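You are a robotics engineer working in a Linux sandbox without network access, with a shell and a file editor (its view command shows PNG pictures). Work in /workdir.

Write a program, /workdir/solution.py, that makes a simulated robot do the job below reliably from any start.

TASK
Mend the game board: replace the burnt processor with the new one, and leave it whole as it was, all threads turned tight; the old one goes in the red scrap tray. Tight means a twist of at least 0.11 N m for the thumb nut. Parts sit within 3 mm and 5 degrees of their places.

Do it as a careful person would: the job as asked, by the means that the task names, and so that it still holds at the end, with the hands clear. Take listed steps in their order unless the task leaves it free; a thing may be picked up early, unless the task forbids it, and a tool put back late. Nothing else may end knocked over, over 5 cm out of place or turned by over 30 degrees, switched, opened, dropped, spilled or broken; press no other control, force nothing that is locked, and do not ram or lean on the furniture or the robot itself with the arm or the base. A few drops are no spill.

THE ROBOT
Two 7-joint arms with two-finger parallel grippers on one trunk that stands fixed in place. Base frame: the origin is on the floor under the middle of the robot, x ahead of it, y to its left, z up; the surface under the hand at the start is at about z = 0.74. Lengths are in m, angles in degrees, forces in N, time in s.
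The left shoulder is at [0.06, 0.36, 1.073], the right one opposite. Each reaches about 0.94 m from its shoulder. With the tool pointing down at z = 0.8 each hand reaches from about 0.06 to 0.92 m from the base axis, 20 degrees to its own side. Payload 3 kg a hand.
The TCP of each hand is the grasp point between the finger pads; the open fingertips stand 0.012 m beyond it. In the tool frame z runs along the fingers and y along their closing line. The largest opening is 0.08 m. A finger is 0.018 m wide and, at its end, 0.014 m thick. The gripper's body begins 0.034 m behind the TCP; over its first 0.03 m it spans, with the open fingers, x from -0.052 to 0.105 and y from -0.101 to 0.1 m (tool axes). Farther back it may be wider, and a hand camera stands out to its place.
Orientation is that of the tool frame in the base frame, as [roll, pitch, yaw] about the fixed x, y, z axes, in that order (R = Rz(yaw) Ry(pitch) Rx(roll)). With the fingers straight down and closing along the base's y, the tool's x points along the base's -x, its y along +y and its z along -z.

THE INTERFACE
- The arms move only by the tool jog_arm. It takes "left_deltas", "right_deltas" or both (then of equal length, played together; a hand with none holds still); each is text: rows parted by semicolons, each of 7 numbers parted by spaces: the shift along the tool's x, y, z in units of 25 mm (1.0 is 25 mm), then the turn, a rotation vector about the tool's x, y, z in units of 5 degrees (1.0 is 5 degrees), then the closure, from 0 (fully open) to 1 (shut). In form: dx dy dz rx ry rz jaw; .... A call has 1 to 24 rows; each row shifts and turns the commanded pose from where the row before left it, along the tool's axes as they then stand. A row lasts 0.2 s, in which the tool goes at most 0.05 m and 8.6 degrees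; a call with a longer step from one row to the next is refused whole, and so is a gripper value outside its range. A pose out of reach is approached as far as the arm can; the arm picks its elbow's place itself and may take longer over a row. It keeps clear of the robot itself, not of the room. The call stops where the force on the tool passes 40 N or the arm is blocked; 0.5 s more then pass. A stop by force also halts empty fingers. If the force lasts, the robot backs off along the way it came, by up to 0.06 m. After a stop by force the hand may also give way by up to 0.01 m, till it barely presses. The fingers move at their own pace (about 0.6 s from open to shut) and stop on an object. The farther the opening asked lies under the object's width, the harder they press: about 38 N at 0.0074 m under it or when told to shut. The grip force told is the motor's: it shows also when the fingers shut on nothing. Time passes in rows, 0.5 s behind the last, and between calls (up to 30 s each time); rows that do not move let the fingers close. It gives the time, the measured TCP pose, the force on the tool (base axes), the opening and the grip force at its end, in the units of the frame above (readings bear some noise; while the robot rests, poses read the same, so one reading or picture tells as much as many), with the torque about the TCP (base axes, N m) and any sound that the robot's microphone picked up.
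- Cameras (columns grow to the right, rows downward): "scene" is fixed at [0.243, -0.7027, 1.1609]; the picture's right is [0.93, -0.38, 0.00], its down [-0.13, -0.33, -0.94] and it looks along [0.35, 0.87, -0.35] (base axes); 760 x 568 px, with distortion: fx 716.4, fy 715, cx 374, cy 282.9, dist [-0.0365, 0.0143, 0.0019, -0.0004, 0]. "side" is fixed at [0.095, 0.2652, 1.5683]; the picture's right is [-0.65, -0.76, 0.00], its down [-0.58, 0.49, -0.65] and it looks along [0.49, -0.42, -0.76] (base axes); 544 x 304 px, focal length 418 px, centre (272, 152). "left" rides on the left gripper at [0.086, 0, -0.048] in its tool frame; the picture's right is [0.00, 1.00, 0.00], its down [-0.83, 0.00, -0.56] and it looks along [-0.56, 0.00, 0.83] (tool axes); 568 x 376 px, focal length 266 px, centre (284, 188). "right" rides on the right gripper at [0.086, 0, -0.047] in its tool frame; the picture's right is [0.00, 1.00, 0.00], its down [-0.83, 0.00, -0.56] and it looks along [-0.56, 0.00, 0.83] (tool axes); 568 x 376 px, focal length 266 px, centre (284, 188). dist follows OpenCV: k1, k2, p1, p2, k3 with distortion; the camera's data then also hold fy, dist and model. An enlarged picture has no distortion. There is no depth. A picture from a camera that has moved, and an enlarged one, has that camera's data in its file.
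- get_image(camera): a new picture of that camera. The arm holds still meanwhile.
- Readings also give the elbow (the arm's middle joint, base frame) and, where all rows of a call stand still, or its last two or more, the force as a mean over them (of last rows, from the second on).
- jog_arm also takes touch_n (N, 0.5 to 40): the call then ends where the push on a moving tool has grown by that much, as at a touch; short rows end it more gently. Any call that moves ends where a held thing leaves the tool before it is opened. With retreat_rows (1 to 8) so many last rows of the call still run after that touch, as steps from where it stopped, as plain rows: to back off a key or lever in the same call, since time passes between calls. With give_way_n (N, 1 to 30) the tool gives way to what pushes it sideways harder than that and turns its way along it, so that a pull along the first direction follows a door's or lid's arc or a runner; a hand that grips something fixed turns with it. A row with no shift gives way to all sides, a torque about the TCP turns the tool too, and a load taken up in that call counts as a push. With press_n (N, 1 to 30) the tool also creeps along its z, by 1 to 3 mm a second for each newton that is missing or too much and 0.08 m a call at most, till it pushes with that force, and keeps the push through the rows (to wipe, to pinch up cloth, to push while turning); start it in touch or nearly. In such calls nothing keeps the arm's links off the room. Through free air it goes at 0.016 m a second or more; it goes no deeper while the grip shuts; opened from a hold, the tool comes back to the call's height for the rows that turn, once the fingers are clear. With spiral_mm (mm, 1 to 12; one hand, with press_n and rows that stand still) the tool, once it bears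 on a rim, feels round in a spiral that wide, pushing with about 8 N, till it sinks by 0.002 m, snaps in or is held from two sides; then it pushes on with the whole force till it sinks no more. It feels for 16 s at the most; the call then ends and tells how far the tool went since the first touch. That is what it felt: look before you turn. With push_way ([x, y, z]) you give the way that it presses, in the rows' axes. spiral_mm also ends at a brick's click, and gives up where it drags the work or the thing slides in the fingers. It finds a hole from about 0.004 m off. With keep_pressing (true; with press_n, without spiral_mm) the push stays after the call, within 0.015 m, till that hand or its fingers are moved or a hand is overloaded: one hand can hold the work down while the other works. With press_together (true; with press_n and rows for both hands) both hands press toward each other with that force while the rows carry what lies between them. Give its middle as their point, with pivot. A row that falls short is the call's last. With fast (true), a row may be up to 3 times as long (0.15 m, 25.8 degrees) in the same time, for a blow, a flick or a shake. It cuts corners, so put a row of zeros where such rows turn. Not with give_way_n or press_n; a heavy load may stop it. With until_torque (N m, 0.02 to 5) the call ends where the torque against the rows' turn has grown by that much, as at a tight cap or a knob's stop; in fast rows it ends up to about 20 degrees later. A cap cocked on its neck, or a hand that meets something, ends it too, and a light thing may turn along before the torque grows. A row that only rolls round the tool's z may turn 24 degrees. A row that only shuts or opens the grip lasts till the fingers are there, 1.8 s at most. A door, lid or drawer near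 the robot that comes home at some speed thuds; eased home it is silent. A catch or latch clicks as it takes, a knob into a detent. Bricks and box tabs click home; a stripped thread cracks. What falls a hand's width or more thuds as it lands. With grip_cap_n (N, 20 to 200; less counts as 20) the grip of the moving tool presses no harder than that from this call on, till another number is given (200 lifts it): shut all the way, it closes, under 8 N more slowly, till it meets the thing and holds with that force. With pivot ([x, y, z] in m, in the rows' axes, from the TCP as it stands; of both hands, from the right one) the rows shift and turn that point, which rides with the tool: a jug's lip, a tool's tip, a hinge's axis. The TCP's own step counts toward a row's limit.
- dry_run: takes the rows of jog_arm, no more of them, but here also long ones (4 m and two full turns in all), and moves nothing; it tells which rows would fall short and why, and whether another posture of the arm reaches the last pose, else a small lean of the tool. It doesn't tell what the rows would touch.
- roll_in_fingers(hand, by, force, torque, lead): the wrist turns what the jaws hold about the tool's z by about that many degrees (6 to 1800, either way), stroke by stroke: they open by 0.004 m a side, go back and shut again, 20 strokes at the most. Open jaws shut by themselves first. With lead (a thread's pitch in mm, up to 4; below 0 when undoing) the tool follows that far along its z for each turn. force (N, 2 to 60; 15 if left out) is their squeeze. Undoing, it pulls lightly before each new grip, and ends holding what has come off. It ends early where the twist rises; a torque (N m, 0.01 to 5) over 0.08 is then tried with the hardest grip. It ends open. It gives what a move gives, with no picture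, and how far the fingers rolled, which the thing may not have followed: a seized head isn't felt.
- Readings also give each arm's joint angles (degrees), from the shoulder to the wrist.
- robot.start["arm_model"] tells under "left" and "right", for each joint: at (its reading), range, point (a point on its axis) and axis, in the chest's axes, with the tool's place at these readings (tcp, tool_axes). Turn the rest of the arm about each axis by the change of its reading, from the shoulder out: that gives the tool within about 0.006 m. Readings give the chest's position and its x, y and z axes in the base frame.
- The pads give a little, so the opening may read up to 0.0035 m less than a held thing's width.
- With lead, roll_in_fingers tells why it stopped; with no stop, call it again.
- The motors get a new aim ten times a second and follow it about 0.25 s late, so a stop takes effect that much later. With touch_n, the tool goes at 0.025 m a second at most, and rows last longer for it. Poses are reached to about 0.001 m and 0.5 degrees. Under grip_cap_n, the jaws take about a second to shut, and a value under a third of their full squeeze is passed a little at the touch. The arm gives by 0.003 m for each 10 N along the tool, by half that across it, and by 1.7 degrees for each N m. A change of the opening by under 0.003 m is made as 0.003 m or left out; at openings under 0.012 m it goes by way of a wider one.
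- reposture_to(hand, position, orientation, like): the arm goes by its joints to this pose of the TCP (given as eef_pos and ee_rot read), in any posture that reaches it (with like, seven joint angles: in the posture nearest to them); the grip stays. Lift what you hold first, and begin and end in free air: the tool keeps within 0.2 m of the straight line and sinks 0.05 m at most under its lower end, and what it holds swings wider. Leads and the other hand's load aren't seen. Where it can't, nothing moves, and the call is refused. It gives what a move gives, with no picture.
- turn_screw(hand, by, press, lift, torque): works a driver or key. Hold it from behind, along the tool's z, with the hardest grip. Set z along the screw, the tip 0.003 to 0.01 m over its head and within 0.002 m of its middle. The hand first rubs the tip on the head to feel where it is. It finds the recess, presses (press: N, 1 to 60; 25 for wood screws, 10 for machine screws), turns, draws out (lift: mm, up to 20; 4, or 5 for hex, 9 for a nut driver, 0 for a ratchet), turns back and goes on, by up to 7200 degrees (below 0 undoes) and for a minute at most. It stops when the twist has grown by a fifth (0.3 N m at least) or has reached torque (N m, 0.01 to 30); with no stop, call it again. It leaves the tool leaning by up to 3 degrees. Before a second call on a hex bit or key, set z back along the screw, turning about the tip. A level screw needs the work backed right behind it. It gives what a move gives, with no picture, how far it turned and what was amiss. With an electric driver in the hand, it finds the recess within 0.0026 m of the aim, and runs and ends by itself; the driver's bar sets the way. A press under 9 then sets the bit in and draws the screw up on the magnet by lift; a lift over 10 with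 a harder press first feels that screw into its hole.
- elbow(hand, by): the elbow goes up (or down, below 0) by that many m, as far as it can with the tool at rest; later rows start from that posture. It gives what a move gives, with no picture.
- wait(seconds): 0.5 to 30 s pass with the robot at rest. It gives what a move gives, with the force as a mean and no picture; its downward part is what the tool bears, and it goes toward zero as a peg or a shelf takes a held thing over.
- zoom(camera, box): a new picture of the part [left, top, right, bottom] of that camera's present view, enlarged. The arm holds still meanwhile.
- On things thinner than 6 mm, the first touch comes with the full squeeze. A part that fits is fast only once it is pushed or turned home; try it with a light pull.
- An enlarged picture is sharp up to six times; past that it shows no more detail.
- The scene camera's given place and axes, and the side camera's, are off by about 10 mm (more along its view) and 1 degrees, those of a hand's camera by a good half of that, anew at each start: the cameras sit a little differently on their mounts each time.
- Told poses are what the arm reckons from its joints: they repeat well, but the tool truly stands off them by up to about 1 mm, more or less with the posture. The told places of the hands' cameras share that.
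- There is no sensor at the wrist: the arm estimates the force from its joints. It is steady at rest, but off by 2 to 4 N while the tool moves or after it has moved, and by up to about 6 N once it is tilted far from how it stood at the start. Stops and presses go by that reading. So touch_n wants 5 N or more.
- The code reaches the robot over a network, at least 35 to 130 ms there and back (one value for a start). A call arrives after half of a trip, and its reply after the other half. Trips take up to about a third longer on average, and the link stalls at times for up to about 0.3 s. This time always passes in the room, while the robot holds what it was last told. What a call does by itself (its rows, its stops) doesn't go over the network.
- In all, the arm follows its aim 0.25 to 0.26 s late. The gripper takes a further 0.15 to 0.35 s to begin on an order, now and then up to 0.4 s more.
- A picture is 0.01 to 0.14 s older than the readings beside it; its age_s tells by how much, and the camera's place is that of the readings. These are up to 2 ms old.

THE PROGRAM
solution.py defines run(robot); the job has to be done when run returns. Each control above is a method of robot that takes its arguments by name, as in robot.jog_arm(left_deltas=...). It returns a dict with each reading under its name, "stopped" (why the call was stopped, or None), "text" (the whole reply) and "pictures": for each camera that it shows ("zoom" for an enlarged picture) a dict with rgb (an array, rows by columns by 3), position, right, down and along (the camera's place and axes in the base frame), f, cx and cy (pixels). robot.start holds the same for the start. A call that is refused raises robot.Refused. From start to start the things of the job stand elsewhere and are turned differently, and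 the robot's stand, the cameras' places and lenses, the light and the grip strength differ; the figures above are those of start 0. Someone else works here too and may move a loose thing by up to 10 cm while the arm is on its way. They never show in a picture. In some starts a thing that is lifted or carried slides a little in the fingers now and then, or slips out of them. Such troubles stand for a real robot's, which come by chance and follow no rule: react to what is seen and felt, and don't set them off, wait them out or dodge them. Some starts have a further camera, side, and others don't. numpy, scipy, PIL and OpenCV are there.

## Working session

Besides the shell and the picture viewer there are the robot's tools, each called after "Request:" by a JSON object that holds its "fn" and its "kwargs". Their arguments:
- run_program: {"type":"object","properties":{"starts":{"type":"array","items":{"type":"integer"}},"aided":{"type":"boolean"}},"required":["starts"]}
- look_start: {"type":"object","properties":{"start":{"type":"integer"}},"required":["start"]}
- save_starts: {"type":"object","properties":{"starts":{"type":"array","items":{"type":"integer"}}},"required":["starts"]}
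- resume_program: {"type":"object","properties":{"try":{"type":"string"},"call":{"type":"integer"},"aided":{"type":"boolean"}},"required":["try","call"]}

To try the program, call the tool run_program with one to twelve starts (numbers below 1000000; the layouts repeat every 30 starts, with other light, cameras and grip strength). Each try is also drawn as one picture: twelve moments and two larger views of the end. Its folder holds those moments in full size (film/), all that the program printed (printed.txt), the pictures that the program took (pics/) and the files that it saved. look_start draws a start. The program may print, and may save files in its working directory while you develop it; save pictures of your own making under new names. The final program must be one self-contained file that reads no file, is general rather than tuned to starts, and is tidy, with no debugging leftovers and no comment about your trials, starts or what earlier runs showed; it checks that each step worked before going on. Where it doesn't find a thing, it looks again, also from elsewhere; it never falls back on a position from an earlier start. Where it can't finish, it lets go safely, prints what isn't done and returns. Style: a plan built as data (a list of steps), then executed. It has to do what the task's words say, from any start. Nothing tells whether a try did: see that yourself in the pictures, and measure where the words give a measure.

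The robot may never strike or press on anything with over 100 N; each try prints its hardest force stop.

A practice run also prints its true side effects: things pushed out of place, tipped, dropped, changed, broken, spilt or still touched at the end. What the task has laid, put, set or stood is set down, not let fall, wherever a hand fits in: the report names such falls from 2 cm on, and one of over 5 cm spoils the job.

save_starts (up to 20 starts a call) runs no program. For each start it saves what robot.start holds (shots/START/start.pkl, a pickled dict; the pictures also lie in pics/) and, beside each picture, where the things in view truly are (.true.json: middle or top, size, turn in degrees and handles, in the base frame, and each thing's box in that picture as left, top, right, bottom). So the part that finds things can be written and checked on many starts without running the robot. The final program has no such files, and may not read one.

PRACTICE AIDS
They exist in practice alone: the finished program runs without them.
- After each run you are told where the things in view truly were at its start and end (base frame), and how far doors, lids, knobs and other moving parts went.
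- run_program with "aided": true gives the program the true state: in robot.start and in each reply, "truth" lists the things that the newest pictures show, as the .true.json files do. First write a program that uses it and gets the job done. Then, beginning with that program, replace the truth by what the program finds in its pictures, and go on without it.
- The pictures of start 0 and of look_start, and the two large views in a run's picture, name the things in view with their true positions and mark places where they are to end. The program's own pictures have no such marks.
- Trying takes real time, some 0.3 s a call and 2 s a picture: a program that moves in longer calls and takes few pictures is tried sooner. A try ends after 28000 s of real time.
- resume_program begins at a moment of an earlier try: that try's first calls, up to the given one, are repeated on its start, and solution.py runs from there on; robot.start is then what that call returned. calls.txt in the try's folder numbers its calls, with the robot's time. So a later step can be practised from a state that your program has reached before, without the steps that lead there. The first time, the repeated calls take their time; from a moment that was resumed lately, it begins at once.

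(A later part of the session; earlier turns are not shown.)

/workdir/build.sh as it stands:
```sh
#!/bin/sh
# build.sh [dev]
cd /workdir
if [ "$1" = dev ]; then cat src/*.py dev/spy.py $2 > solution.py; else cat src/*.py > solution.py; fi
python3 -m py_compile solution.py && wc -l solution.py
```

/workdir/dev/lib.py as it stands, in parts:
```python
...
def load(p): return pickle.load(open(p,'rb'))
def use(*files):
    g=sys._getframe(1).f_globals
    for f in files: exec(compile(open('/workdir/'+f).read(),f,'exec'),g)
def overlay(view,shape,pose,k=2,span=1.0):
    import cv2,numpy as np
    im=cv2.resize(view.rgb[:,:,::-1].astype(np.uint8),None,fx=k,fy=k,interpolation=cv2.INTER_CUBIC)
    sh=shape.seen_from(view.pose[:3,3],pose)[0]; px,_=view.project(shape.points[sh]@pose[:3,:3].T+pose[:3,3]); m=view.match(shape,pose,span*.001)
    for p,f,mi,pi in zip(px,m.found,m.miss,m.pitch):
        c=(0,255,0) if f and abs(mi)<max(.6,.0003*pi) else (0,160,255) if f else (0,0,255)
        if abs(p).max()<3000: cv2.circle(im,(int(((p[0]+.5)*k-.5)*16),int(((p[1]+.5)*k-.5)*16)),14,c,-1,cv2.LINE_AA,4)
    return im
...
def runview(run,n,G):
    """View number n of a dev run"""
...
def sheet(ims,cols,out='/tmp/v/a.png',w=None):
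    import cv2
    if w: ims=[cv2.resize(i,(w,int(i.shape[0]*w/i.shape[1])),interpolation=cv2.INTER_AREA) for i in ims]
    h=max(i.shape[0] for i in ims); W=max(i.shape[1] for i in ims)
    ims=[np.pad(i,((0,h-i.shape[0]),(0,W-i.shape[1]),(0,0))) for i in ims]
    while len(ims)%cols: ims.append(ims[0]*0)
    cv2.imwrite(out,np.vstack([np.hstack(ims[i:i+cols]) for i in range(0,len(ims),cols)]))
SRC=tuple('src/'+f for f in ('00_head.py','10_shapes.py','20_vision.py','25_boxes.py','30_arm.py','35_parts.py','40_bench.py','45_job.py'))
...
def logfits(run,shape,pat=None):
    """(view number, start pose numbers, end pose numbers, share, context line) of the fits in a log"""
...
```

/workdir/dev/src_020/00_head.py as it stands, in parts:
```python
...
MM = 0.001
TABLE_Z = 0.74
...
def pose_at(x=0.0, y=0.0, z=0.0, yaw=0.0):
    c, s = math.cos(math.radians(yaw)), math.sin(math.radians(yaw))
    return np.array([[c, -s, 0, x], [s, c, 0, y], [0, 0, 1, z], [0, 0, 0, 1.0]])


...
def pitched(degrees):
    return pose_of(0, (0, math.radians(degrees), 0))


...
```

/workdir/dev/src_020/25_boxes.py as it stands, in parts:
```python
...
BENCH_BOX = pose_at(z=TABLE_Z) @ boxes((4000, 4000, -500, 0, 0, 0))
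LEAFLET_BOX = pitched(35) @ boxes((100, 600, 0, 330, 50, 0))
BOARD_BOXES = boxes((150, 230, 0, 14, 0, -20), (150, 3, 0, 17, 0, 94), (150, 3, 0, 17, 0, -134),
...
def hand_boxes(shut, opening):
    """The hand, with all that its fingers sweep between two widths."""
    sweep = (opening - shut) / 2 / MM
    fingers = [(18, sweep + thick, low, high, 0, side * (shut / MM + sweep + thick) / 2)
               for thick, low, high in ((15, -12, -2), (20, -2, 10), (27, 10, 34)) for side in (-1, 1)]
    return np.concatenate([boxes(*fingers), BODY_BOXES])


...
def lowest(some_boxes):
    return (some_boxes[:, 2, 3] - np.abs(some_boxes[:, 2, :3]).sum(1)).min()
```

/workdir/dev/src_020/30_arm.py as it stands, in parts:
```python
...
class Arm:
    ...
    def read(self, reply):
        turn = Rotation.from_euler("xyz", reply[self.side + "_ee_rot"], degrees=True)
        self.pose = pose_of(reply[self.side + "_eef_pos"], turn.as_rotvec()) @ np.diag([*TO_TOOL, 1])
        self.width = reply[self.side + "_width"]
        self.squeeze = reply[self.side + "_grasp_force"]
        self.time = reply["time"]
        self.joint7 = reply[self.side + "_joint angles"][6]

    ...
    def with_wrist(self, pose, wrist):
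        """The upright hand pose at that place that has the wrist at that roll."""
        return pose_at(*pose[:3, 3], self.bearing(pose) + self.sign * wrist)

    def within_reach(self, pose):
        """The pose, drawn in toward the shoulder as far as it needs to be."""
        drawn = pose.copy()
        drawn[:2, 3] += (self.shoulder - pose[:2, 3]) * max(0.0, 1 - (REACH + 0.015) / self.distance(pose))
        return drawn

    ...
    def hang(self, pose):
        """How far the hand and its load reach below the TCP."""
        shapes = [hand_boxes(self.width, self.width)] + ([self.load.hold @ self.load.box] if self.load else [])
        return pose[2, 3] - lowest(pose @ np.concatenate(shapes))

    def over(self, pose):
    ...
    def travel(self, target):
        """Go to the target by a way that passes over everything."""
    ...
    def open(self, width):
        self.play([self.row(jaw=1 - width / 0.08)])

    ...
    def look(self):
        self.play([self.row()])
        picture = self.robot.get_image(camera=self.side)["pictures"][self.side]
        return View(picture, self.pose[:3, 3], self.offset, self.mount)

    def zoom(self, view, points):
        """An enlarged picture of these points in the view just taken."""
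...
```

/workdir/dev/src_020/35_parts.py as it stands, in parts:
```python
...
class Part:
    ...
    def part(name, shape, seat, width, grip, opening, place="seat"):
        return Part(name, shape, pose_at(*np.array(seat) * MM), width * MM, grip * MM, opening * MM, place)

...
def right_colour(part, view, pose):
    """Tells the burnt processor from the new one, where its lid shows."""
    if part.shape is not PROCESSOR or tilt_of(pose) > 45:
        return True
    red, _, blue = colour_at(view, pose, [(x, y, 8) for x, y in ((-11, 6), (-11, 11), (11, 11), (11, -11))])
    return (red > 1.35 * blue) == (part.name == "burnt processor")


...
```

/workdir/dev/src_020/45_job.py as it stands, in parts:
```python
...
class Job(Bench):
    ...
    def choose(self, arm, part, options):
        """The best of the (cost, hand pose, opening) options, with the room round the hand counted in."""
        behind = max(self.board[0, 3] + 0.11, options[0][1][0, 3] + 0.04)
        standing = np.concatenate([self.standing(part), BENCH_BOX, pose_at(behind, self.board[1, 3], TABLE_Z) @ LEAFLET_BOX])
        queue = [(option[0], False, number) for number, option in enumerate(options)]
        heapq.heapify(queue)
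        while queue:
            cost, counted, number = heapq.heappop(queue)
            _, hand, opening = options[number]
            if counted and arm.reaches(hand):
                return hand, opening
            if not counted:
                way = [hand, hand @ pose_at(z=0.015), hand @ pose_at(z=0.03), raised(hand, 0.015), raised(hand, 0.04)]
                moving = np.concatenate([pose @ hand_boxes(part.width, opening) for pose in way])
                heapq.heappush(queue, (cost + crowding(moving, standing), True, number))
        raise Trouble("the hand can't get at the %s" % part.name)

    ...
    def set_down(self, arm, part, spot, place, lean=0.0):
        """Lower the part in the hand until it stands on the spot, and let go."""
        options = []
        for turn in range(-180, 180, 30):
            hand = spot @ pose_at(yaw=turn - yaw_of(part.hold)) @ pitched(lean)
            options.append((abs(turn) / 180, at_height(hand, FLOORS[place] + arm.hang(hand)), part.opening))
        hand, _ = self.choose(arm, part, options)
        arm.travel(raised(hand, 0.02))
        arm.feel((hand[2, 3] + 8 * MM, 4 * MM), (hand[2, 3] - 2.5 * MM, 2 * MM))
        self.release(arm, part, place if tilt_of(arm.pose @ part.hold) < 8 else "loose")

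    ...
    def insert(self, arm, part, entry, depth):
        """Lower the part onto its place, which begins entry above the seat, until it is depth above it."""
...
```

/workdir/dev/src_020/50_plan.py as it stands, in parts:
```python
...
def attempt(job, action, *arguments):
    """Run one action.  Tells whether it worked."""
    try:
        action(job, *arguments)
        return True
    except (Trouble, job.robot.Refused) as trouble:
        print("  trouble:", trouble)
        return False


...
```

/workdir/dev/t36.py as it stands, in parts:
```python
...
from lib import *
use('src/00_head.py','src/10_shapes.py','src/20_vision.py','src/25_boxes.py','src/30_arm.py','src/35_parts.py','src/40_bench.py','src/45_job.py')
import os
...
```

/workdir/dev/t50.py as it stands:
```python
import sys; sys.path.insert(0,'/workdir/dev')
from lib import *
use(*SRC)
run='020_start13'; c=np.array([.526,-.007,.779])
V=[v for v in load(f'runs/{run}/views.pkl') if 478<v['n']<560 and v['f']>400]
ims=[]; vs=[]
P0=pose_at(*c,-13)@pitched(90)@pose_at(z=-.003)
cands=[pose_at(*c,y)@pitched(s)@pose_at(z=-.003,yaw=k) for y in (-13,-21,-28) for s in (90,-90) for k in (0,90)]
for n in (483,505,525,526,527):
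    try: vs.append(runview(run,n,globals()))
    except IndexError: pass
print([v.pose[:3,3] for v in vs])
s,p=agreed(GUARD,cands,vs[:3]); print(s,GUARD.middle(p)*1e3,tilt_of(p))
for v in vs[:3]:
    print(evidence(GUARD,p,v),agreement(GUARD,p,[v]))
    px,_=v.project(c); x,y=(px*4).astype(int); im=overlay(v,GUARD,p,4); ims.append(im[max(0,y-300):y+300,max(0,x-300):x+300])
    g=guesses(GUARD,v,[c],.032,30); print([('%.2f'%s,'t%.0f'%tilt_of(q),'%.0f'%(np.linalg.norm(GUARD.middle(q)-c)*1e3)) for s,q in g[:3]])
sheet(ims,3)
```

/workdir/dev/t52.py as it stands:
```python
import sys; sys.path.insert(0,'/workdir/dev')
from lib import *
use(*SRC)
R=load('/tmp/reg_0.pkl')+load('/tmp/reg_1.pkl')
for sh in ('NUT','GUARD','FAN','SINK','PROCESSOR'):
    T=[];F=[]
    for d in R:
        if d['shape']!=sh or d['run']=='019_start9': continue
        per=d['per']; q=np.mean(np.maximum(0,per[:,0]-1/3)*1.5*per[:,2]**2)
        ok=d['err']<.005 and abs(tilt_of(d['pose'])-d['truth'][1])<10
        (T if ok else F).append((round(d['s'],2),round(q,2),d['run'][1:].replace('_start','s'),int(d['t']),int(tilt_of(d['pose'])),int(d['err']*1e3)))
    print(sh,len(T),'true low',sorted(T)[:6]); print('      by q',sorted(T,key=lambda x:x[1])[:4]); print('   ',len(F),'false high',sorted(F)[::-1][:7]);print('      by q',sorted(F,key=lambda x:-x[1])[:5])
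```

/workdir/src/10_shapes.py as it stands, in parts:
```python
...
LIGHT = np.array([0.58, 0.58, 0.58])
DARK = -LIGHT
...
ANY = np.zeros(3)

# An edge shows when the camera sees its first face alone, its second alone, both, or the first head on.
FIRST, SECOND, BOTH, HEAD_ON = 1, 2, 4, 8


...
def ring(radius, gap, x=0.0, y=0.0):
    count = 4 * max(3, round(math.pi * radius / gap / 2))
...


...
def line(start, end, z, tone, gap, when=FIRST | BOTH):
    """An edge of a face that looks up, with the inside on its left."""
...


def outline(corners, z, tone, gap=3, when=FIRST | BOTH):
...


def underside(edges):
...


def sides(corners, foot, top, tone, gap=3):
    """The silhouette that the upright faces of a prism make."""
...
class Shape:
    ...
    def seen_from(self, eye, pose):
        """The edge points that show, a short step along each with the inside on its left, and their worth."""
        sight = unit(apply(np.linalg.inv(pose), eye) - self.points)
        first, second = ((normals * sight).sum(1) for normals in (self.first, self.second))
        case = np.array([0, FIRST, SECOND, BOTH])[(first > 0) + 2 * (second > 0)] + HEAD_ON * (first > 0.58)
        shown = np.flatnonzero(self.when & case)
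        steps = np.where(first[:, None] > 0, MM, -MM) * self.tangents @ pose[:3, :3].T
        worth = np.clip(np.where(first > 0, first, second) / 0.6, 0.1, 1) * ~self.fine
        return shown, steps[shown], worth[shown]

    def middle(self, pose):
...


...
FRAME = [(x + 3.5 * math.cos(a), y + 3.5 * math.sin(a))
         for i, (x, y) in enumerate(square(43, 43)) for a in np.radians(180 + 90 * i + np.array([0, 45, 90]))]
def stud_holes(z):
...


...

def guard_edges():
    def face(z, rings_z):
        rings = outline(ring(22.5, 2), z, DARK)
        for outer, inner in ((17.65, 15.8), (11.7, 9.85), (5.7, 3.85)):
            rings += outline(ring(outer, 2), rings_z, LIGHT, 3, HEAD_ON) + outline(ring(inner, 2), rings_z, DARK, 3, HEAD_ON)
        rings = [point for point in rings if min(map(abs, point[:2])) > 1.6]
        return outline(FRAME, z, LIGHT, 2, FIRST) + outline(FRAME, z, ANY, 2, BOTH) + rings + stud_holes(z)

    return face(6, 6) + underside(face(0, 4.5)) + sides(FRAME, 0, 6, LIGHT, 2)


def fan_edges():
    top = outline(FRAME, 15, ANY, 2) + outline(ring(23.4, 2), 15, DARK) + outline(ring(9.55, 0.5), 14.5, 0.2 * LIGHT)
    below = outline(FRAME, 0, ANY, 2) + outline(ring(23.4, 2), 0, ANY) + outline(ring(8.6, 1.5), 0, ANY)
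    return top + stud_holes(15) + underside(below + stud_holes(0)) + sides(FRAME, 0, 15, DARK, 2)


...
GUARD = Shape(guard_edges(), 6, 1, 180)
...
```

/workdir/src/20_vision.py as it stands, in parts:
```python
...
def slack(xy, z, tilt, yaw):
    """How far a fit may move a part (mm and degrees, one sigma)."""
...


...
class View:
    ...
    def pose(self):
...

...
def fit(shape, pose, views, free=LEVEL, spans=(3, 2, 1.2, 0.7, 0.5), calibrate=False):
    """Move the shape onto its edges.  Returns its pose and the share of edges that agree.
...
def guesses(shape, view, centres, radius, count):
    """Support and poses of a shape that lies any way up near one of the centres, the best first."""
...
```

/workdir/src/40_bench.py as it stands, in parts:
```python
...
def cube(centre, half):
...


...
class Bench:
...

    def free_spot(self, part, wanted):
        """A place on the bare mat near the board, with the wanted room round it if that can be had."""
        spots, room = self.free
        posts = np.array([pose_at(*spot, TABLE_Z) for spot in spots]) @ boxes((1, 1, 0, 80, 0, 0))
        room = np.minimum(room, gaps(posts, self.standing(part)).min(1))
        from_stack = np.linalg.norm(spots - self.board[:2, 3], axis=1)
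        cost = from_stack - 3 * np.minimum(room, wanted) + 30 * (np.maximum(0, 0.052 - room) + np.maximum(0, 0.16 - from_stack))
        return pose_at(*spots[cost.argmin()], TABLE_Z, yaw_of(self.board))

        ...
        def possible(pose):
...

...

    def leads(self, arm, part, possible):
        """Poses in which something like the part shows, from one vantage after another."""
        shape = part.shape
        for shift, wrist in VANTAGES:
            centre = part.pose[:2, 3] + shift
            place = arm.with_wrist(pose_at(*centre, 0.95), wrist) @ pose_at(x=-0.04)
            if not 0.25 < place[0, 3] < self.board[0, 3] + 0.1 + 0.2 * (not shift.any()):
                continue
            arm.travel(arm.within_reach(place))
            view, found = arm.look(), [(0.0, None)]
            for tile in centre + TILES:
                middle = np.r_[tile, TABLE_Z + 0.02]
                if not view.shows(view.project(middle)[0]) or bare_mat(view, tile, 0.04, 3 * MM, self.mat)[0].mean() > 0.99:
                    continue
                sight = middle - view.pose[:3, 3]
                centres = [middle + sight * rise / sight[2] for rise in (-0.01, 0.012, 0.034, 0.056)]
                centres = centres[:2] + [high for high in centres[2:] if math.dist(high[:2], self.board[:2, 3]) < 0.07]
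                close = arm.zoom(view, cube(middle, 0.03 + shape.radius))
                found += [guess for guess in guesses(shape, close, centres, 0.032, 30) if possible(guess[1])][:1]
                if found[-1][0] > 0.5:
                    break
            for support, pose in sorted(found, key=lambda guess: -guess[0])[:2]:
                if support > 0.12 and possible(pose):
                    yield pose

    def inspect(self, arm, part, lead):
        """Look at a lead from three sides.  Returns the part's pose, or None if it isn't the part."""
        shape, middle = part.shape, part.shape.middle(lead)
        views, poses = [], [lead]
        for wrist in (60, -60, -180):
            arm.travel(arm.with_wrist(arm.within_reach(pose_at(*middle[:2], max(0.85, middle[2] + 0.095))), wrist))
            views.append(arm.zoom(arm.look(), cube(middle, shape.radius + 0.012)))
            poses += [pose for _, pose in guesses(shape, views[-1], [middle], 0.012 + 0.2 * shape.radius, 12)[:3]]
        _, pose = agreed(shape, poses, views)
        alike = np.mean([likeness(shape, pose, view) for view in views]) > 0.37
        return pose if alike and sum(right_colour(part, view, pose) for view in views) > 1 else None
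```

View /tmp/v/a.png

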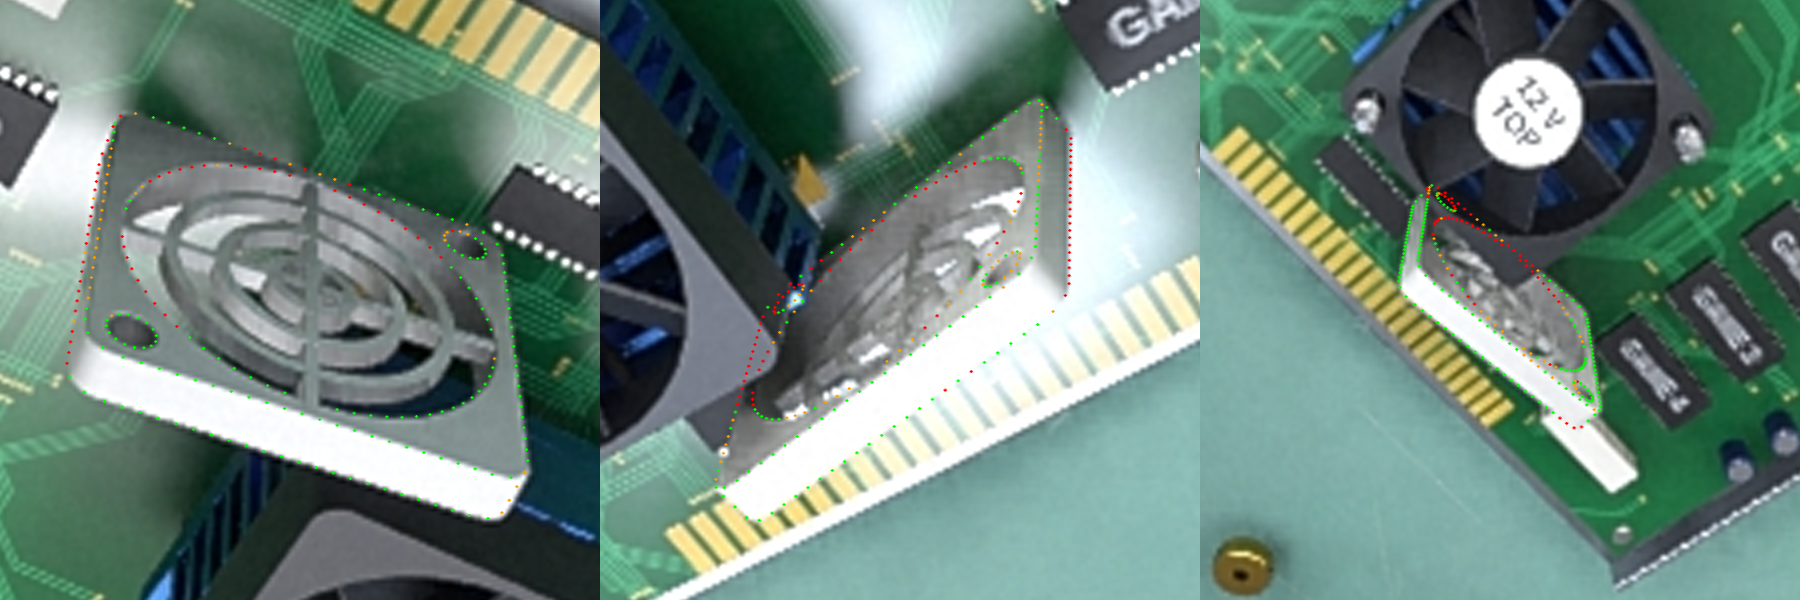

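```bash
cd /workdir; python3 - <<'E'
def sub(f,a,b):
    s=open(f).read(); assert s.count(a)==1,(f,a,s.count(a)); open(f,'w').write(s.replace(a,b))
sub('src/10_shapes.py','''# An edge shows when the camera sees its first face alone, its second alone, both, or the first head on.
FIRST, SECOND, BOTH, HEAD_ON = 1, 2, 4, 8
''','''# An edge shows when the camera sees its first face alone, its second alone or both; or the first head on or aslant.
FIRST, SECOND, BOTH, HEAD_ON, ASLANT = 1, 2, 4, 8, 16
''')
sub('src/10_shapes.py','''        case = np.array([0, FIRST, SECOND, BOTH])[(first > 0) + 2 * (second > 0)] + HEAD_ON * (first > 0.58)
        shown = np.flatnonzero(self.when & case)
''','''        faces = np.array([0, FIRST, SECOND, BOTH])[(first > 0) + 2 * (second > 0)]
        shown = np.flatnonzero(self.when & (faces + np.select([first > 0.58, first > 0], [HEAD_ON, ASLANT])))
''')
s=open('src/10_shapes.py').read()
a=s.index('def guard_edges'); b=s.index('def fan_edges')
s=s[:a]+'''def guard_edges():
    def face(z, rings_z):
        rings = [(22.5, z, DARK)] + [(radius, rings_z, LIGHT) for radius in (17.65, 11.7, 5.7)]
        rings += [(radius, rings_z, DARK) for radius in (15.8, 9.85, 3.85)]
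        edges = [point for radius, height, tone in rings for point in outline(ring(radius, 2), height, tone, 3, HEAD_ON)]
        edges += outline(FRAME, z, LIGHT, 2, HEAD_ON) + stud_holes(z)
        edges += outline(FRAME, z, ANY, 1, ASLANT) + outline(ring(22.5, 2), z, ANY, 3, ASLANT)
        return [point for point in edges if min(map(abs, point[:2])) > 1.6]

    return face(6, 6) + underside(face(0, 4.5)) + sides(FRAME, 0, 6, ANY, 1.5)


'''+s[b:]
open('src/10_shapes.py','w').write(s)
E
python3 dev/t50.py; export OMP_NUM_THREADS=1; (python3 dev/t51.py 0 2 GUARD & python3 dev/t51.py 1 2 GUARD; wait); python3 dev/t52.py | sed 's/np.float64//g' | grep -A3 GUARD
```

```text
[array([ 0.39, -0.03,  0.99]), array([ 0.58, -0.11,  0.99]), array([0.62, 0.04, 0.99]), array([0.62, 0.04, 0.99])]
0.38144201084638824 [526.36  -6.94 779.03] 90.03245072026897
0.5415540725108376 0.7937853107344632
[('0.54', 't90', '0'), ('0.54', 't90', '0'), ('0.45', 't90', '1')]
0.26750995506996644 0.5568181818181818
[('0.17', 't117', '51'), ('0.16', 't117', '38'), ('0.14', 't117', '40')]
0.3352620049583605 0.7329545454545454
[('0.22', 't67', '26'), ('0.22', 't67', '26'), ('0.11', 't79', '30')]
GUARD 31 true low [((0.58), (0.58), '20s21', 546, 179, 2), ((0.63), (0.63), '19s28', 291, 179, 0), ((0.66), (0.67), '20s16', 554, 166, 1), ((0.67), (0.67), '20s12', 665, 159, 0), ((0.67), (0.67), '20s21', 430, 173, 1), ((0.69), (0.72), '20s17', 754, 157, 0)]
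      by q [((0.58), (0.58), '20s21', 546, 179, 2), ((0.63), (0.63), '19s28', 291, 179, 0), ((0.66), (0.67), '20s16', 554, 166, 1), ((0.67), (0.67), '20s12', 665, 159, 0)]
    2 false high [((0.73), (0.73), '20s21', 485, 179, 145), ((0.73), (0.73), '20s17', 829, 179, 236)]
      by q [((0.73), (0.73), '20s21', 485, 179, 145), ((0.73), (0.73), '20s17', 829, 179, 236)]
```

```bash
cd /workdir; cat > dev/t53.py <<'E'
import sys; sys.path.insert(0,'/workdir/dev')
from lib import *
use(*SRC)
ims=[]
for r in sorted(glob.glob('runs/01[89]_*')):
    run=r.split('/')[-1]; seen=set(); line=[]
    for n,a,b,share,ctx in logfits(run,'GUARD'):
        if n in seen: continue
        seen.add(n); v=runview(run,n,globals()); p0=pose_at(*np.array(a[:3])*MM,a[3])
        if 'check_hold' in ctx:
            p,s=fit(GUARD,p0,[v],slack(.6,.4,.4,1),(1.2,.8,.5,.4)); k='H'
            if len(ims)<4: ims.append(overlay(v,GUARD,p,1))
        else:
            p,s=fit(GUARD,p0,[v],slack(20,.7,.3,20) if a[2]<760 else slack(1.5,1,1,2),(2,1.4,1,.7,.5,.4)); k='e'
        line.append('%s %.2f>%.2f d%.1f'%(k,share,s,np.linalg.norm(p[:3,3]*1e3-b[:3])))
    print(run[1:],' | '.join(line))
sheet(ims,2)
E
python3 dev/t53.py
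```

```text
18_start10 e 0.96>0.97 d0.0 | e 1.00>0.99 d0.2
18_start18 e 0.96>0.96 d0.0 | e 1.00>0.99 d0.2 | e 1.00>0.99 d0.1 | H 0.79>0.82 d0.2 | e 0.97>0.96 d0.1
18_start19 e 0.97>0.97 d0.1 | e 1.00>0.95 d0.1 | e 1.00>0.98 d0.0 | H 0.82>0.88 d0.1 | e 0.96>0.97 d0.1
18_start22 e 0.98>0.97 d0.0 | e 1.00>0.99 d0.0 | e 1.00>0.99 d0.1 | H 0.85>0.85 d0.2 | e 0.98>0.98 d0.0
18_start25 e 0.98>0.97 d0.0 | e 1.00>0.86 d0.0 | e 1.00>0.86 d0.1 | H 0.80>0.81 d0.0 | e 0.97>0.97 d0.1
18_start27 e 0.98>0.98 d0.1 | e 1.00>0.99 d0.2 | e 1.00>0.99 d0.2 | H 0.79>0.83 d0.1 | e 0.97>0.97 d0.1
19_start0 e 0.96>0.95 d0.1 | e 1.00>0.99 d0.1 | e 1.00>0.99 d0.1 | H 0.74>0.81 d0.1 | e 0.94>0.94 d0.1
19_start1 e 0.97>0.97 d0.1 | e 1.00>0.92 d0.1 | e 1.00>0.92 d0.0 | H 0.89>0.90 d0.0 | e 0.98>0.98 d0.0
19_start2 e 0.97>0.96 d0.1 | e 1.00>0.98 d0.1 | e 1.00>0.99 d0.1 | H 0.79>0.83 d0.1 | e 0.97>0.97 d0.0
19_start26 e 0.97>0.96 d0.1 | e 1.00>0.99 d0.1 | e 1.00>0.97 d0.1 | H 0.79>0.85 d0.0 | e 0.98>0.97 d0.0
19_start28 e 0.98>0.98 d0.1 | e 1.00>0.98 d0.2 | e 1.00>0.99 d0.1 | H 0.82>0.81 d0.1 | e 0.97>0.96 d0.1
19_start29 e 0.97>0.96 d0.0 | e 1.00>0.98 d0.0 | e 1.00>0.98 d0.1 | H 0.77>0.81 d0.1 | e 0.97>0.95 d0.1
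19_start3 e 0.97>0.97 d0.1 | e 1.00>0.99 d0.1 | e 1.00>0.99 d0.0 | H 0.87>0.87 d0.1 | e 0.97>0.97 d0.1
19_start4 e 0.96>0.96 d0.1 | e 1.00>0.99 d0.1 | e 1.00>0.99 d0.1 | H 0.89>0.88 d0.1
19_start5 e 0.98>0.97 d0.0 | e 1.00>0.99 d0.0 | e 1.00>0.99 d0.1 | H 0.79>0.82 d0.1 | e 0.98>0.98 d0.0
19_start6 e 0.97>0.97 d0.0 | e 1.00>0.99 d0.1 | e 1.00>0.99 d0.0 | H 0.85>0.82 d0.1 | e 0.98>0.98 d0.0
19_start7 e 0.98>0.98 d0.1 | e 1.00>0.97 d0.1 | e 1.00>0.97 d0.1 | H 0.83>0.84 d0.1 | e 0.97>0.97 d0.1
19_start9 e 0.98>0.98 d0.0 | e 1.00>0.99 d0.1
```

View /tmp/v/a.png

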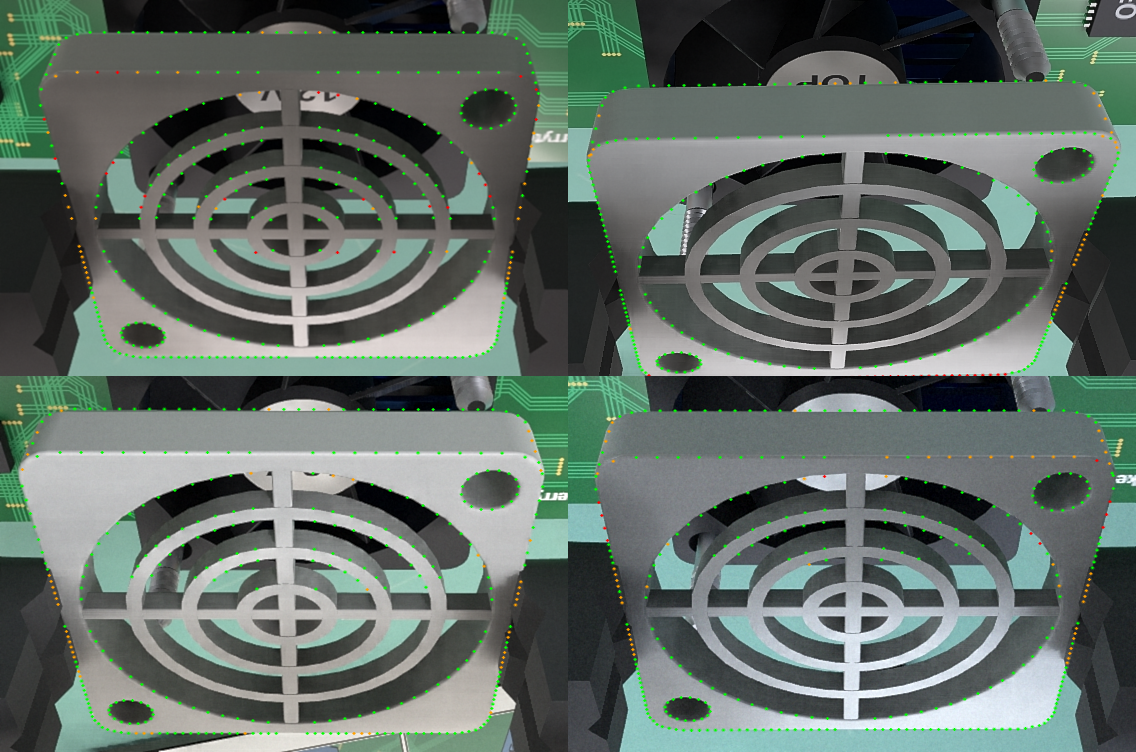

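```bash
cd /workdir; python3 - <<'E'
def sub(f,a,b):
    s=open(f).read(); assert s.count(a)==1,(f,a,s.count(a)); open(f,'w').write(s.replace(a,b))
sub('src/25_boxes.py','LEAFLET_BOX = pitched(35) @','LEAFLET_BOX = pitched(27) @')
sub('src/30_arm.py','''        """How far the hand and its load reach below the TCP."""
        shapes = [hand_boxes(self.width, self.width)] + ([self.load.hold @ self.load.box] if self.load else [])
        return pose[2, 3] - lowest(pose @ np.concatenate(shapes))
''','''        """How far the load, or the hand with a little to spare, reaches below the TCP."""
        fingertips = lowest(pose @ hand_boxes(self.width, self.width)) - 1.3 * MM
        return pose[2, 3] - min(fingertips, lowest(pose @ self.load.hold @ self.load.box) if self.load else math.inf)
''')
sub('src/45_job.py','(hand[2, 3] - 2.5 * MM, 2 * MM))','(hand[2, 3], 2 * MM))')
sub('src/45_job.py','''        behind = max(self.board[0, 3] + 0.11, options[0][1][0, 3] + 0.04)
        standing = np.concatenate([self.standing(part), BENCH_BOX, pose_at(behind, self.board[1, 3], TABLE_Z) @ LEAFLET_BOX])
''','''        standing = np.concatenate([self.standing(part), BENCH_BOX, self.leaflet_foot(options[0][1]) @ LEAFLET_BOX])
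''')
sub('src/40_bench.py','''    def free_spot(self, part, wanted):''','''    def leaflet_foot(self, pose):
        """The nearest that the leaflet behind the board can stand, given that something lies at that pose."""
        return pose_at(max(self.board[0, 3] + 0.11, pose[0, 3] + 0.04), self.board[1, 3], TABLE_Z)

    def free_spot(self, part, wanted):''')
sub('src/40_bench.py','''            if not 0.25 < place[0, 3] < self.board[0, 3] + 0.1 + 0.2 * (not shift.any()):
                continue
            arm.travel(arm.within_reach(place))
            view, found = arm.look(), [(0.0, None)]
''','''            if not 0.25 < place[0, 3] < self.leaflet_foot(part.pose)[0, 3] + 0.05:
                continue
            view, found = self.look_for(arm, part, arm.within_reach(place)), [(0.0, None)]
''')
sub('src/40_bench.py','''                found += [guess for guess in guesses(shape, close, centres, 0.032, 30) if possible(guess[1])][:1]
''','''                found += [(support, pose) for support, pose in guesses(shape, close, centres, 0.032, 30)
                          if possible(pose) and right_colour(part, close, pose)][:1]
''')
sub('src/40_bench.py','''            arm.travel(arm.with_wrist(arm.within_reach(pose_at(*middle[:2], max(0.85, middle[2] + 0.095))), wrist))
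            views.append(arm.zoom(arm.look(), cube(middle, shape.radius + 0.012)))
''','''            place = arm.with_wrist(arm.within_reach(pose_at(*middle[:2], max(0.85, middle[2] + 0.095))), wrist)
            views.append(arm.zoom(self.look_for(arm, part, place), cube(middle, shape.radius + 0.012)))
''')
sub('src/40_bench.py','''    def leads(self, arm, part, possible):''','''    def look_for(self, arm, part, place):
        """A view from that place, or from as near to it as the hand can turn in front of the leaflet."""
        farthest = self.leaflet_foot(part.pose)[0, 3] + (place[2, 3] - TABLE_Z) / 2 - 0.105
        arm.travel(pose_at(x=min(0.0, farthest - place[0, 3])) @ place)
        return arm.look()

    def leads(self, arm, part, possible):''')
sub('src/50_plan.py','''    except (Trouble, job.robot.Refused) as trouble:''','''    except Exception as trouble:''')
E
python3 dev/eps.py 020 0 | grep -B0 "TURN\|start\|down\|miss" | cut -c1-220
```

```text
020_start8
--
  624 DROP fan: [z36 t171] lean9 TURN
  769 DROP sink: [z20 t180] TURN
  921 DROP processor: [z37 t171] lean8 !miss [z40 t170] !miss [z36 t178] !miss [z36 t179] !miss [z9 t170] lean4 FORCE@1228.6 !down [z14 t171] !down [z13 t171] !down [z8 t179] [z12 t180]
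020_start11
--
  1084 DROP processor: [z17 t179] !down [z22 t180] lean6 [z12 t180]
020_start12
--
  653 DROP guard: [z15 t160] lean20 !miss [z7 t180] TURN
--
  1054 DROP sink: [z36 t175] put6 [z20 t180] TURN SLIP [z0 t0]
020_start13
--
  304 DROP nut: [z25 t180] lean24 put48 [z8 t89] lean47 put-26 [z0 t0] !miss [z0 t1]
--
020_start14
--
  655 DROP fan: [z15 t180] TURN
--
020_start16
--
  541 DROP guard: [z14 t167] lean5 put-12 SLIP [z7 t180] TURN SLIP [z1 t0] SLIP [z0 t0]
--
  915 DROP sink: [z39 t171] lean9 TURN
  1070 DROP processor: [z40 t176] lean4 !miss [z42 t178] !miss [z41 t176] lean4 !miss [z46 t158] lean26 !miss [z42 t176] lean4 !miss [z39 t178] lean11 !miss [z31 t166] lean9 !miss [z40 t178] !miss [z40 t178] !miss
020_start17
--
  589 DROP guard: [z18 t159] lean6 !down [z18 t160] lean9 !down [z18 t159] lean20 put6 [z6 t180] TURN FORCE@913.9
  938 DROP fan: [z36 t172] lean8 TURN SLIP [z-0 t0]
--
020_start20
--
020_start21
--
  417 DROP guard: [z23 t173] lean5 put-12 [z6 t180] TURN SLIP [z20 t180] TURN
  711 DROP fan: [z22 t160] lean20 TURN
--
020_start23
--
  462 DROP fan: [z36 t171] lean4 put6 [z15 t180] TURN SLIP [z0 t0] SLIP [z0 t0]
  807 DROP sink: [z14 t0] SLIP [z45 t172] !miss [z36 t174] lean6 !miss [z14 t0]
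```

```bash
cd /workdir; for s in 12 16 17 21 23; do echo "== $s"; awk '/turn_over => /{f=1;n=0} f{n++; if ($0 ~ /slipped/ && $0 ~ /set_down|park/ && !seen[int($1)]++) print prev2 "\n" prev; if (n>25) f=0} /\. jog_/{prev2=prev; prev=$0}' runs/020_start$s/log.txt | sed 's/   */ /g' | cut -c1-210; echo "all slips:" $(grep "bring Trouble.*slipped" runs/020_start$s/log.txt | wc -l) "injected:" $(grep -c INJECT runs/020_start$s/log.txt); done; for s in 8 11 13 14 20; do echo $s "all slips:" $(grep "bring Trouble.*slipped" runs/020_start$s/log.txt | wc -l) "injected:" $(grep -c INJECT runs/020_start$s/log.txt); done
```

```text
== 12
all slips: 7 injected: 6
== 16
 692.3 437 . jog_ r n17 -> [451.9, -193.0, 978.7] w49.1 g26 F[0.7, -0.7, 2.3] M-0.06 j7 28 
 698.0 438 . jog_ r n24 -> [417.2, 210.7, 861.4] w35.5 g0 F[-0.6, -1.2, -0.7] M-0.05 j7 22 STOP stopped in row 24 (right hand): the held thing left the tool; the commanded pose is now the measured one
all slips: 10 injected: 7
== 17
1042.5 608 . jog_ l n17 -> [450.7, 187.8, 978.5] w49.6 g25 F[-0.1, -1.0, 2.4] M-0.01 j7 31 
1046.5 609 . jog_ l n24 -> [451.8, 117.1, 953.8] w39.7 g0 F[-1.2, 0.3, 2.8] M-0.08 j7 -174 STOP stopped in row 18 (left hand): the held thing left the tool; the commanded pose is now the measured one
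all slips: 9 injected: 7
== 21
all slips: 8 injected: 7
== 23
all slips: 8 injected: 5
8 all slips: 7 injected: 7
11 all slips: 9 injected: 8
13 all slips: 4 injected: 4
14 all slips: 6 injected: 6
20 all slips: 8 injected: 8
```

```bash
cd /workdir; for s in 11 12 16 17 21 23; do echo "== $s"; grep -n "INJECT\|turn_over => \|left the tool\|play Trouble\|!! \(set_down\|lift\|turn_over\|pick\) Trouble the .* slipped" runs/020_start$s/log.txt | sed 's/   */ /g; s/STOP stopped//; s/; the comm.*//; s/(.. hand)//' | grep -v "set_down Trouble" | cut -c1-150; done
```

```text
== 11
173: 152.8 72 INJECT drop of first nut (508.0 -82.7 840.9 y-97.2 t0.2)
240: 190.4 104 INJECT drop of first nut (487.1 -123.5 841.0 y-41.9 t0.1)
450: 339.4 192 INJECT drop of second nut (515.2 -66.3 841.1 y-103.8 t0.1)
514: 376.5 224 INJECT drop of second nut (496.8 -123.2 842.7 y87.8 t0.1)
654: 454.4 290 INJECT drop of fan guard (474.6 -29.5 840.0 y-14.8 t0.0)
781: 530.1 345 INJECT drop of fan (493.1 -132.4 842.3 y-14.9 t0.2)
1018: 804.3 488 . jog_ r n9 -> [363.0, -193.9, 842.6] w9.7 g0 F[-1.3, -2.0, 0.3] M0.05 j7 29  in row 6 (right hand): the held thing left the tool
1019: 804.3 488 text: right joints allow a turn about the tool's z of: [120.0, -250.0] | heard: thud | stopped in row 6 (right hand): the held thing l
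1151: 886.8 547 INJECT drop of heat sink (493.0 -92.2 844.9 y-15.0 t0.1)
1357:1084.8 660 INJECT drop of burnt processor (505.2 -52.1 841.3 y-0.2 t0.1)
== 12
169: 143.9 75 INJECT drop of first nut (587.4 35.9 841.8 y88.3 t0.1)
231: 180.4 105 INJECT drop of first nut (638.7 -18.4 843.0 y-170.1 t0.2)
691: 566.2 339 INJECT drop of second nut (605.6 -30.9 841.8 y-112.3 t0.2)
833: 653.2 406 INJECT drop of fan guard (614.5 50.6 841.7 y5.1 t0.1)
997: 846.8 506 turn_over => right
1072: 895.1 536 INJECT drop of fan (636.0 19.1 843.1 y4.8 t0.2)
1225:1054.5 614 INJECT drop of heat sink (621.2 6.1 847.2 y4.5 t0.3)
1394:1262.6 717 turn_over => left
1476:1314.4 750 . jog_ l n21 -> [693.0, 188.1, 843.7] w12.1 g0 F[-0.4, 1.2, -1.2] M-0.23 j7 19  in row 11 (left hand): the held thing left the tool
== 16
156: 123.6 61 INJECT drop of first nut (480.9 138.1 841.1 y93.8 t0.3)
369: 280.7 155 INJECT drop of second nut (512.0 129.1 841.0 y94.9 t0.2)
609: 464.2 290 INJECT drop of second nut (501.2 161.9 842.2 y53.9 t0.4)
744: 541.3 350 INJECT drop of fan guard (523.7 121.7 841.0 y36.3 t0.1)
823: 607.4 393 . jog_ l n16 -> [384.7, 275.9, 850.6] w43.3 g0 F[0.5, -1.7, 0.9] M-0.21 j7 -190  in row 16 (left hand): the held thing left the tool
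902: 686.9 435 turn_over => right
910: 698.0 438 . jog_ r n24 -> [417.2, 210.7, 861.4] w35.5 g0 F[-0.6, -1.2, -0.7] M-0.05 j7 22  in row 24 (right hand): the held thing left the tool
911: 698.0 438 text: right joints allow a turn about the tool's z of: [120.0, -260.0] | heard: thud | stopped in row 24 (right hand): the held thing l
971: 747.9 469 . jog_ l n19 {'touch_n': 9} -> [415.4, 214.0, 786.9] w31.6 g0 F[0.4, 1.8, -1.5] M-0.27 j7 -10  in row 9 (left hand): the held thing lef
973: 747.9 469 !! lift Trouble the fan guard slipped out of the hand
974: 747.9 469 !! pick Trouble the fan guard slipped out of the hand
1103: 828.4 528 INJECT drop of fan (514.5 175.4 841.6 y36.4 t0.3)
1242: 915.8 592 INJECT drop of heat sink (516.3 133.7 846.6 y37.8 t0.2)
1340:1012.9 652 turn_over => right
1427:1070.9 688 INJECT drop of burnt processor (517.6 126.7 843.2 y-0.1 t0.2)
== 17
170: 154.1 72 INJECT drop of first nut (587.5 -14.9 841.5 y-109.3 t0.2)
409: 350.8 208 INJECT drop of first nut (573.5 9.9 841.1 y-85.0 t0.1)
628: 514.1 303 INJECT drop of second nut (562.7 -67.4 840.7 y-103.5 t0.2)
761: 589.9 361 INJECT drop of fan guard (590.9 -69.7 839.6 y-45.8 t0.1)
1037: 898.5 523 turn_over => right
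1108: 938.9 550 INJECT drop of fan (563.4 -40.0 842.6 y-45.7 t0.1)
1202:1036.9 606 turn_over => left
1210:1046.5 609 . jog_ l n24 -> [451.8, 117.1, 953.8] w39.7 g0 F[-1.2, 0.3, 2.8] M-0.08 j7 -174  in row 18 (left hand): the held thing left the tool
1211:1046.5 609 text: left joints allow a turn about the tool's z of: [50.0, -310.0] | heard: thud | stops so far: 2, the hardest at 40 N | stopped in
1340:1141.7 664 INJECT drop of heat sink (564.5 -52.6 844.4 y-46.3 t0.1)
1491:1253.1 733 INJECT drop of burnt processor (593.6 34.3 842.8 y-0.3 t0.1)
1563:1312.8 772 . jog_ l n20 -> [613.1, 274.3, 845.8] w22.1 g0 F[-1.2, -0.6, 1.2] M0.10 j7 -10  in row 20 (left hand): the held thing left the tool
== 21
175: 137.0 71 INJECT drop of first nut (410.8 -132.5 841.8 y-88.5 t0.2)
390: 299.8 167 INJECT drop of second nut (399.2 -112.7 841.3 y-105.8 t0.2)
452: 339.5 197 INJECT drop of second nut (430.7 -183.5 841.9 y-172.6 t0.3)
590: 417.8 260 INJECT drop of fan guard (447.0 -173.0 840.7 y-1.6 t0.2)
726: 532.2 336 . jog_ r n17 -> [451.4, -137.5, 980.2] w43.1 g0 F[1.3, -2.1, -1.0] M0.08 j7 -112  in row 8 (right hand): the held thing left the tool
727: 532.2 336 text: right joints allow a turn about the tool's z of: [230.0, -100.0] | heard: thud | stopped in row 8 (right hand): the held thing le
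728: 532.2 336 !! turn_over Trouble the fan guard slipped out of the hand
818: 634.7 389 turn_over => left
922: 711.5 439 INJECT drop of fan (415.4 -113.5 842.8 y-2.2 t0.1)
1029: 864.3 508 turn_over => left
1100: 909.3 534 INJECT drop of heat sink (410.3 -190.9 845.8 y-2.0 t0.2)
1267:1077.7 620 INJECT drop of burnt processor (431.1 -152.1 840.9 y-0.3 t0.3)
== 23
158: 141.0 64 INJECT drop of first nut (659.1 137.2 841.2 y98.8 t0.2)
373: 310.6 158 INJECT drop of second nut (626.9 113.0 841.7 y96.9 t0.0)
516: 392.5 227 INJECT drop of fan guard (602.7 103.6 839.4 y-3.3 t0.1)
642: 462.9 281 INJECT drop of fan (637.3 89.9 842.9 y-3.2 t0.2)
822: 660.6 392 . jog_ r n17 -> [449.5, -31.0, 980.4] w39.5 g0 F[1.3, 1.9, 1.5] M0.28 j7 -155  in row 17 (right hand): the held thing left the tool
823: 660.6 392 text: right joints allow a turn about the tool's z of: [270.0, -50.0] | heard: thud | stopped in row 17 (right hand): the held thing le
824: 660.6 392 !! turn_over Trouble the fan slipped out of the hand
891: 720.0 425 . jog_ r n9 -> [458.3, -80.7, 842.7] w43.5 g0 F[1.0, 0.3, 0.3] M-0.09 j7 -31  in row 6 (right hand): the held thing left the tool
1019: 807.6 479 INJECT drop of heat sink (602.9 143.3 846.8 y-3.5 t0.2)
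1178: 944.8 561 . jog_ l n14 -> [644.4, 101.8, 841.9] w15.3 g0 F[-0.4, 0.0, -1.0] M-0.01 j7 28  in row 13 (left hand): the held thing left the tool
```

```bash
cd /workdir
./build.sh dev
```

```text
1788 solution.py
```

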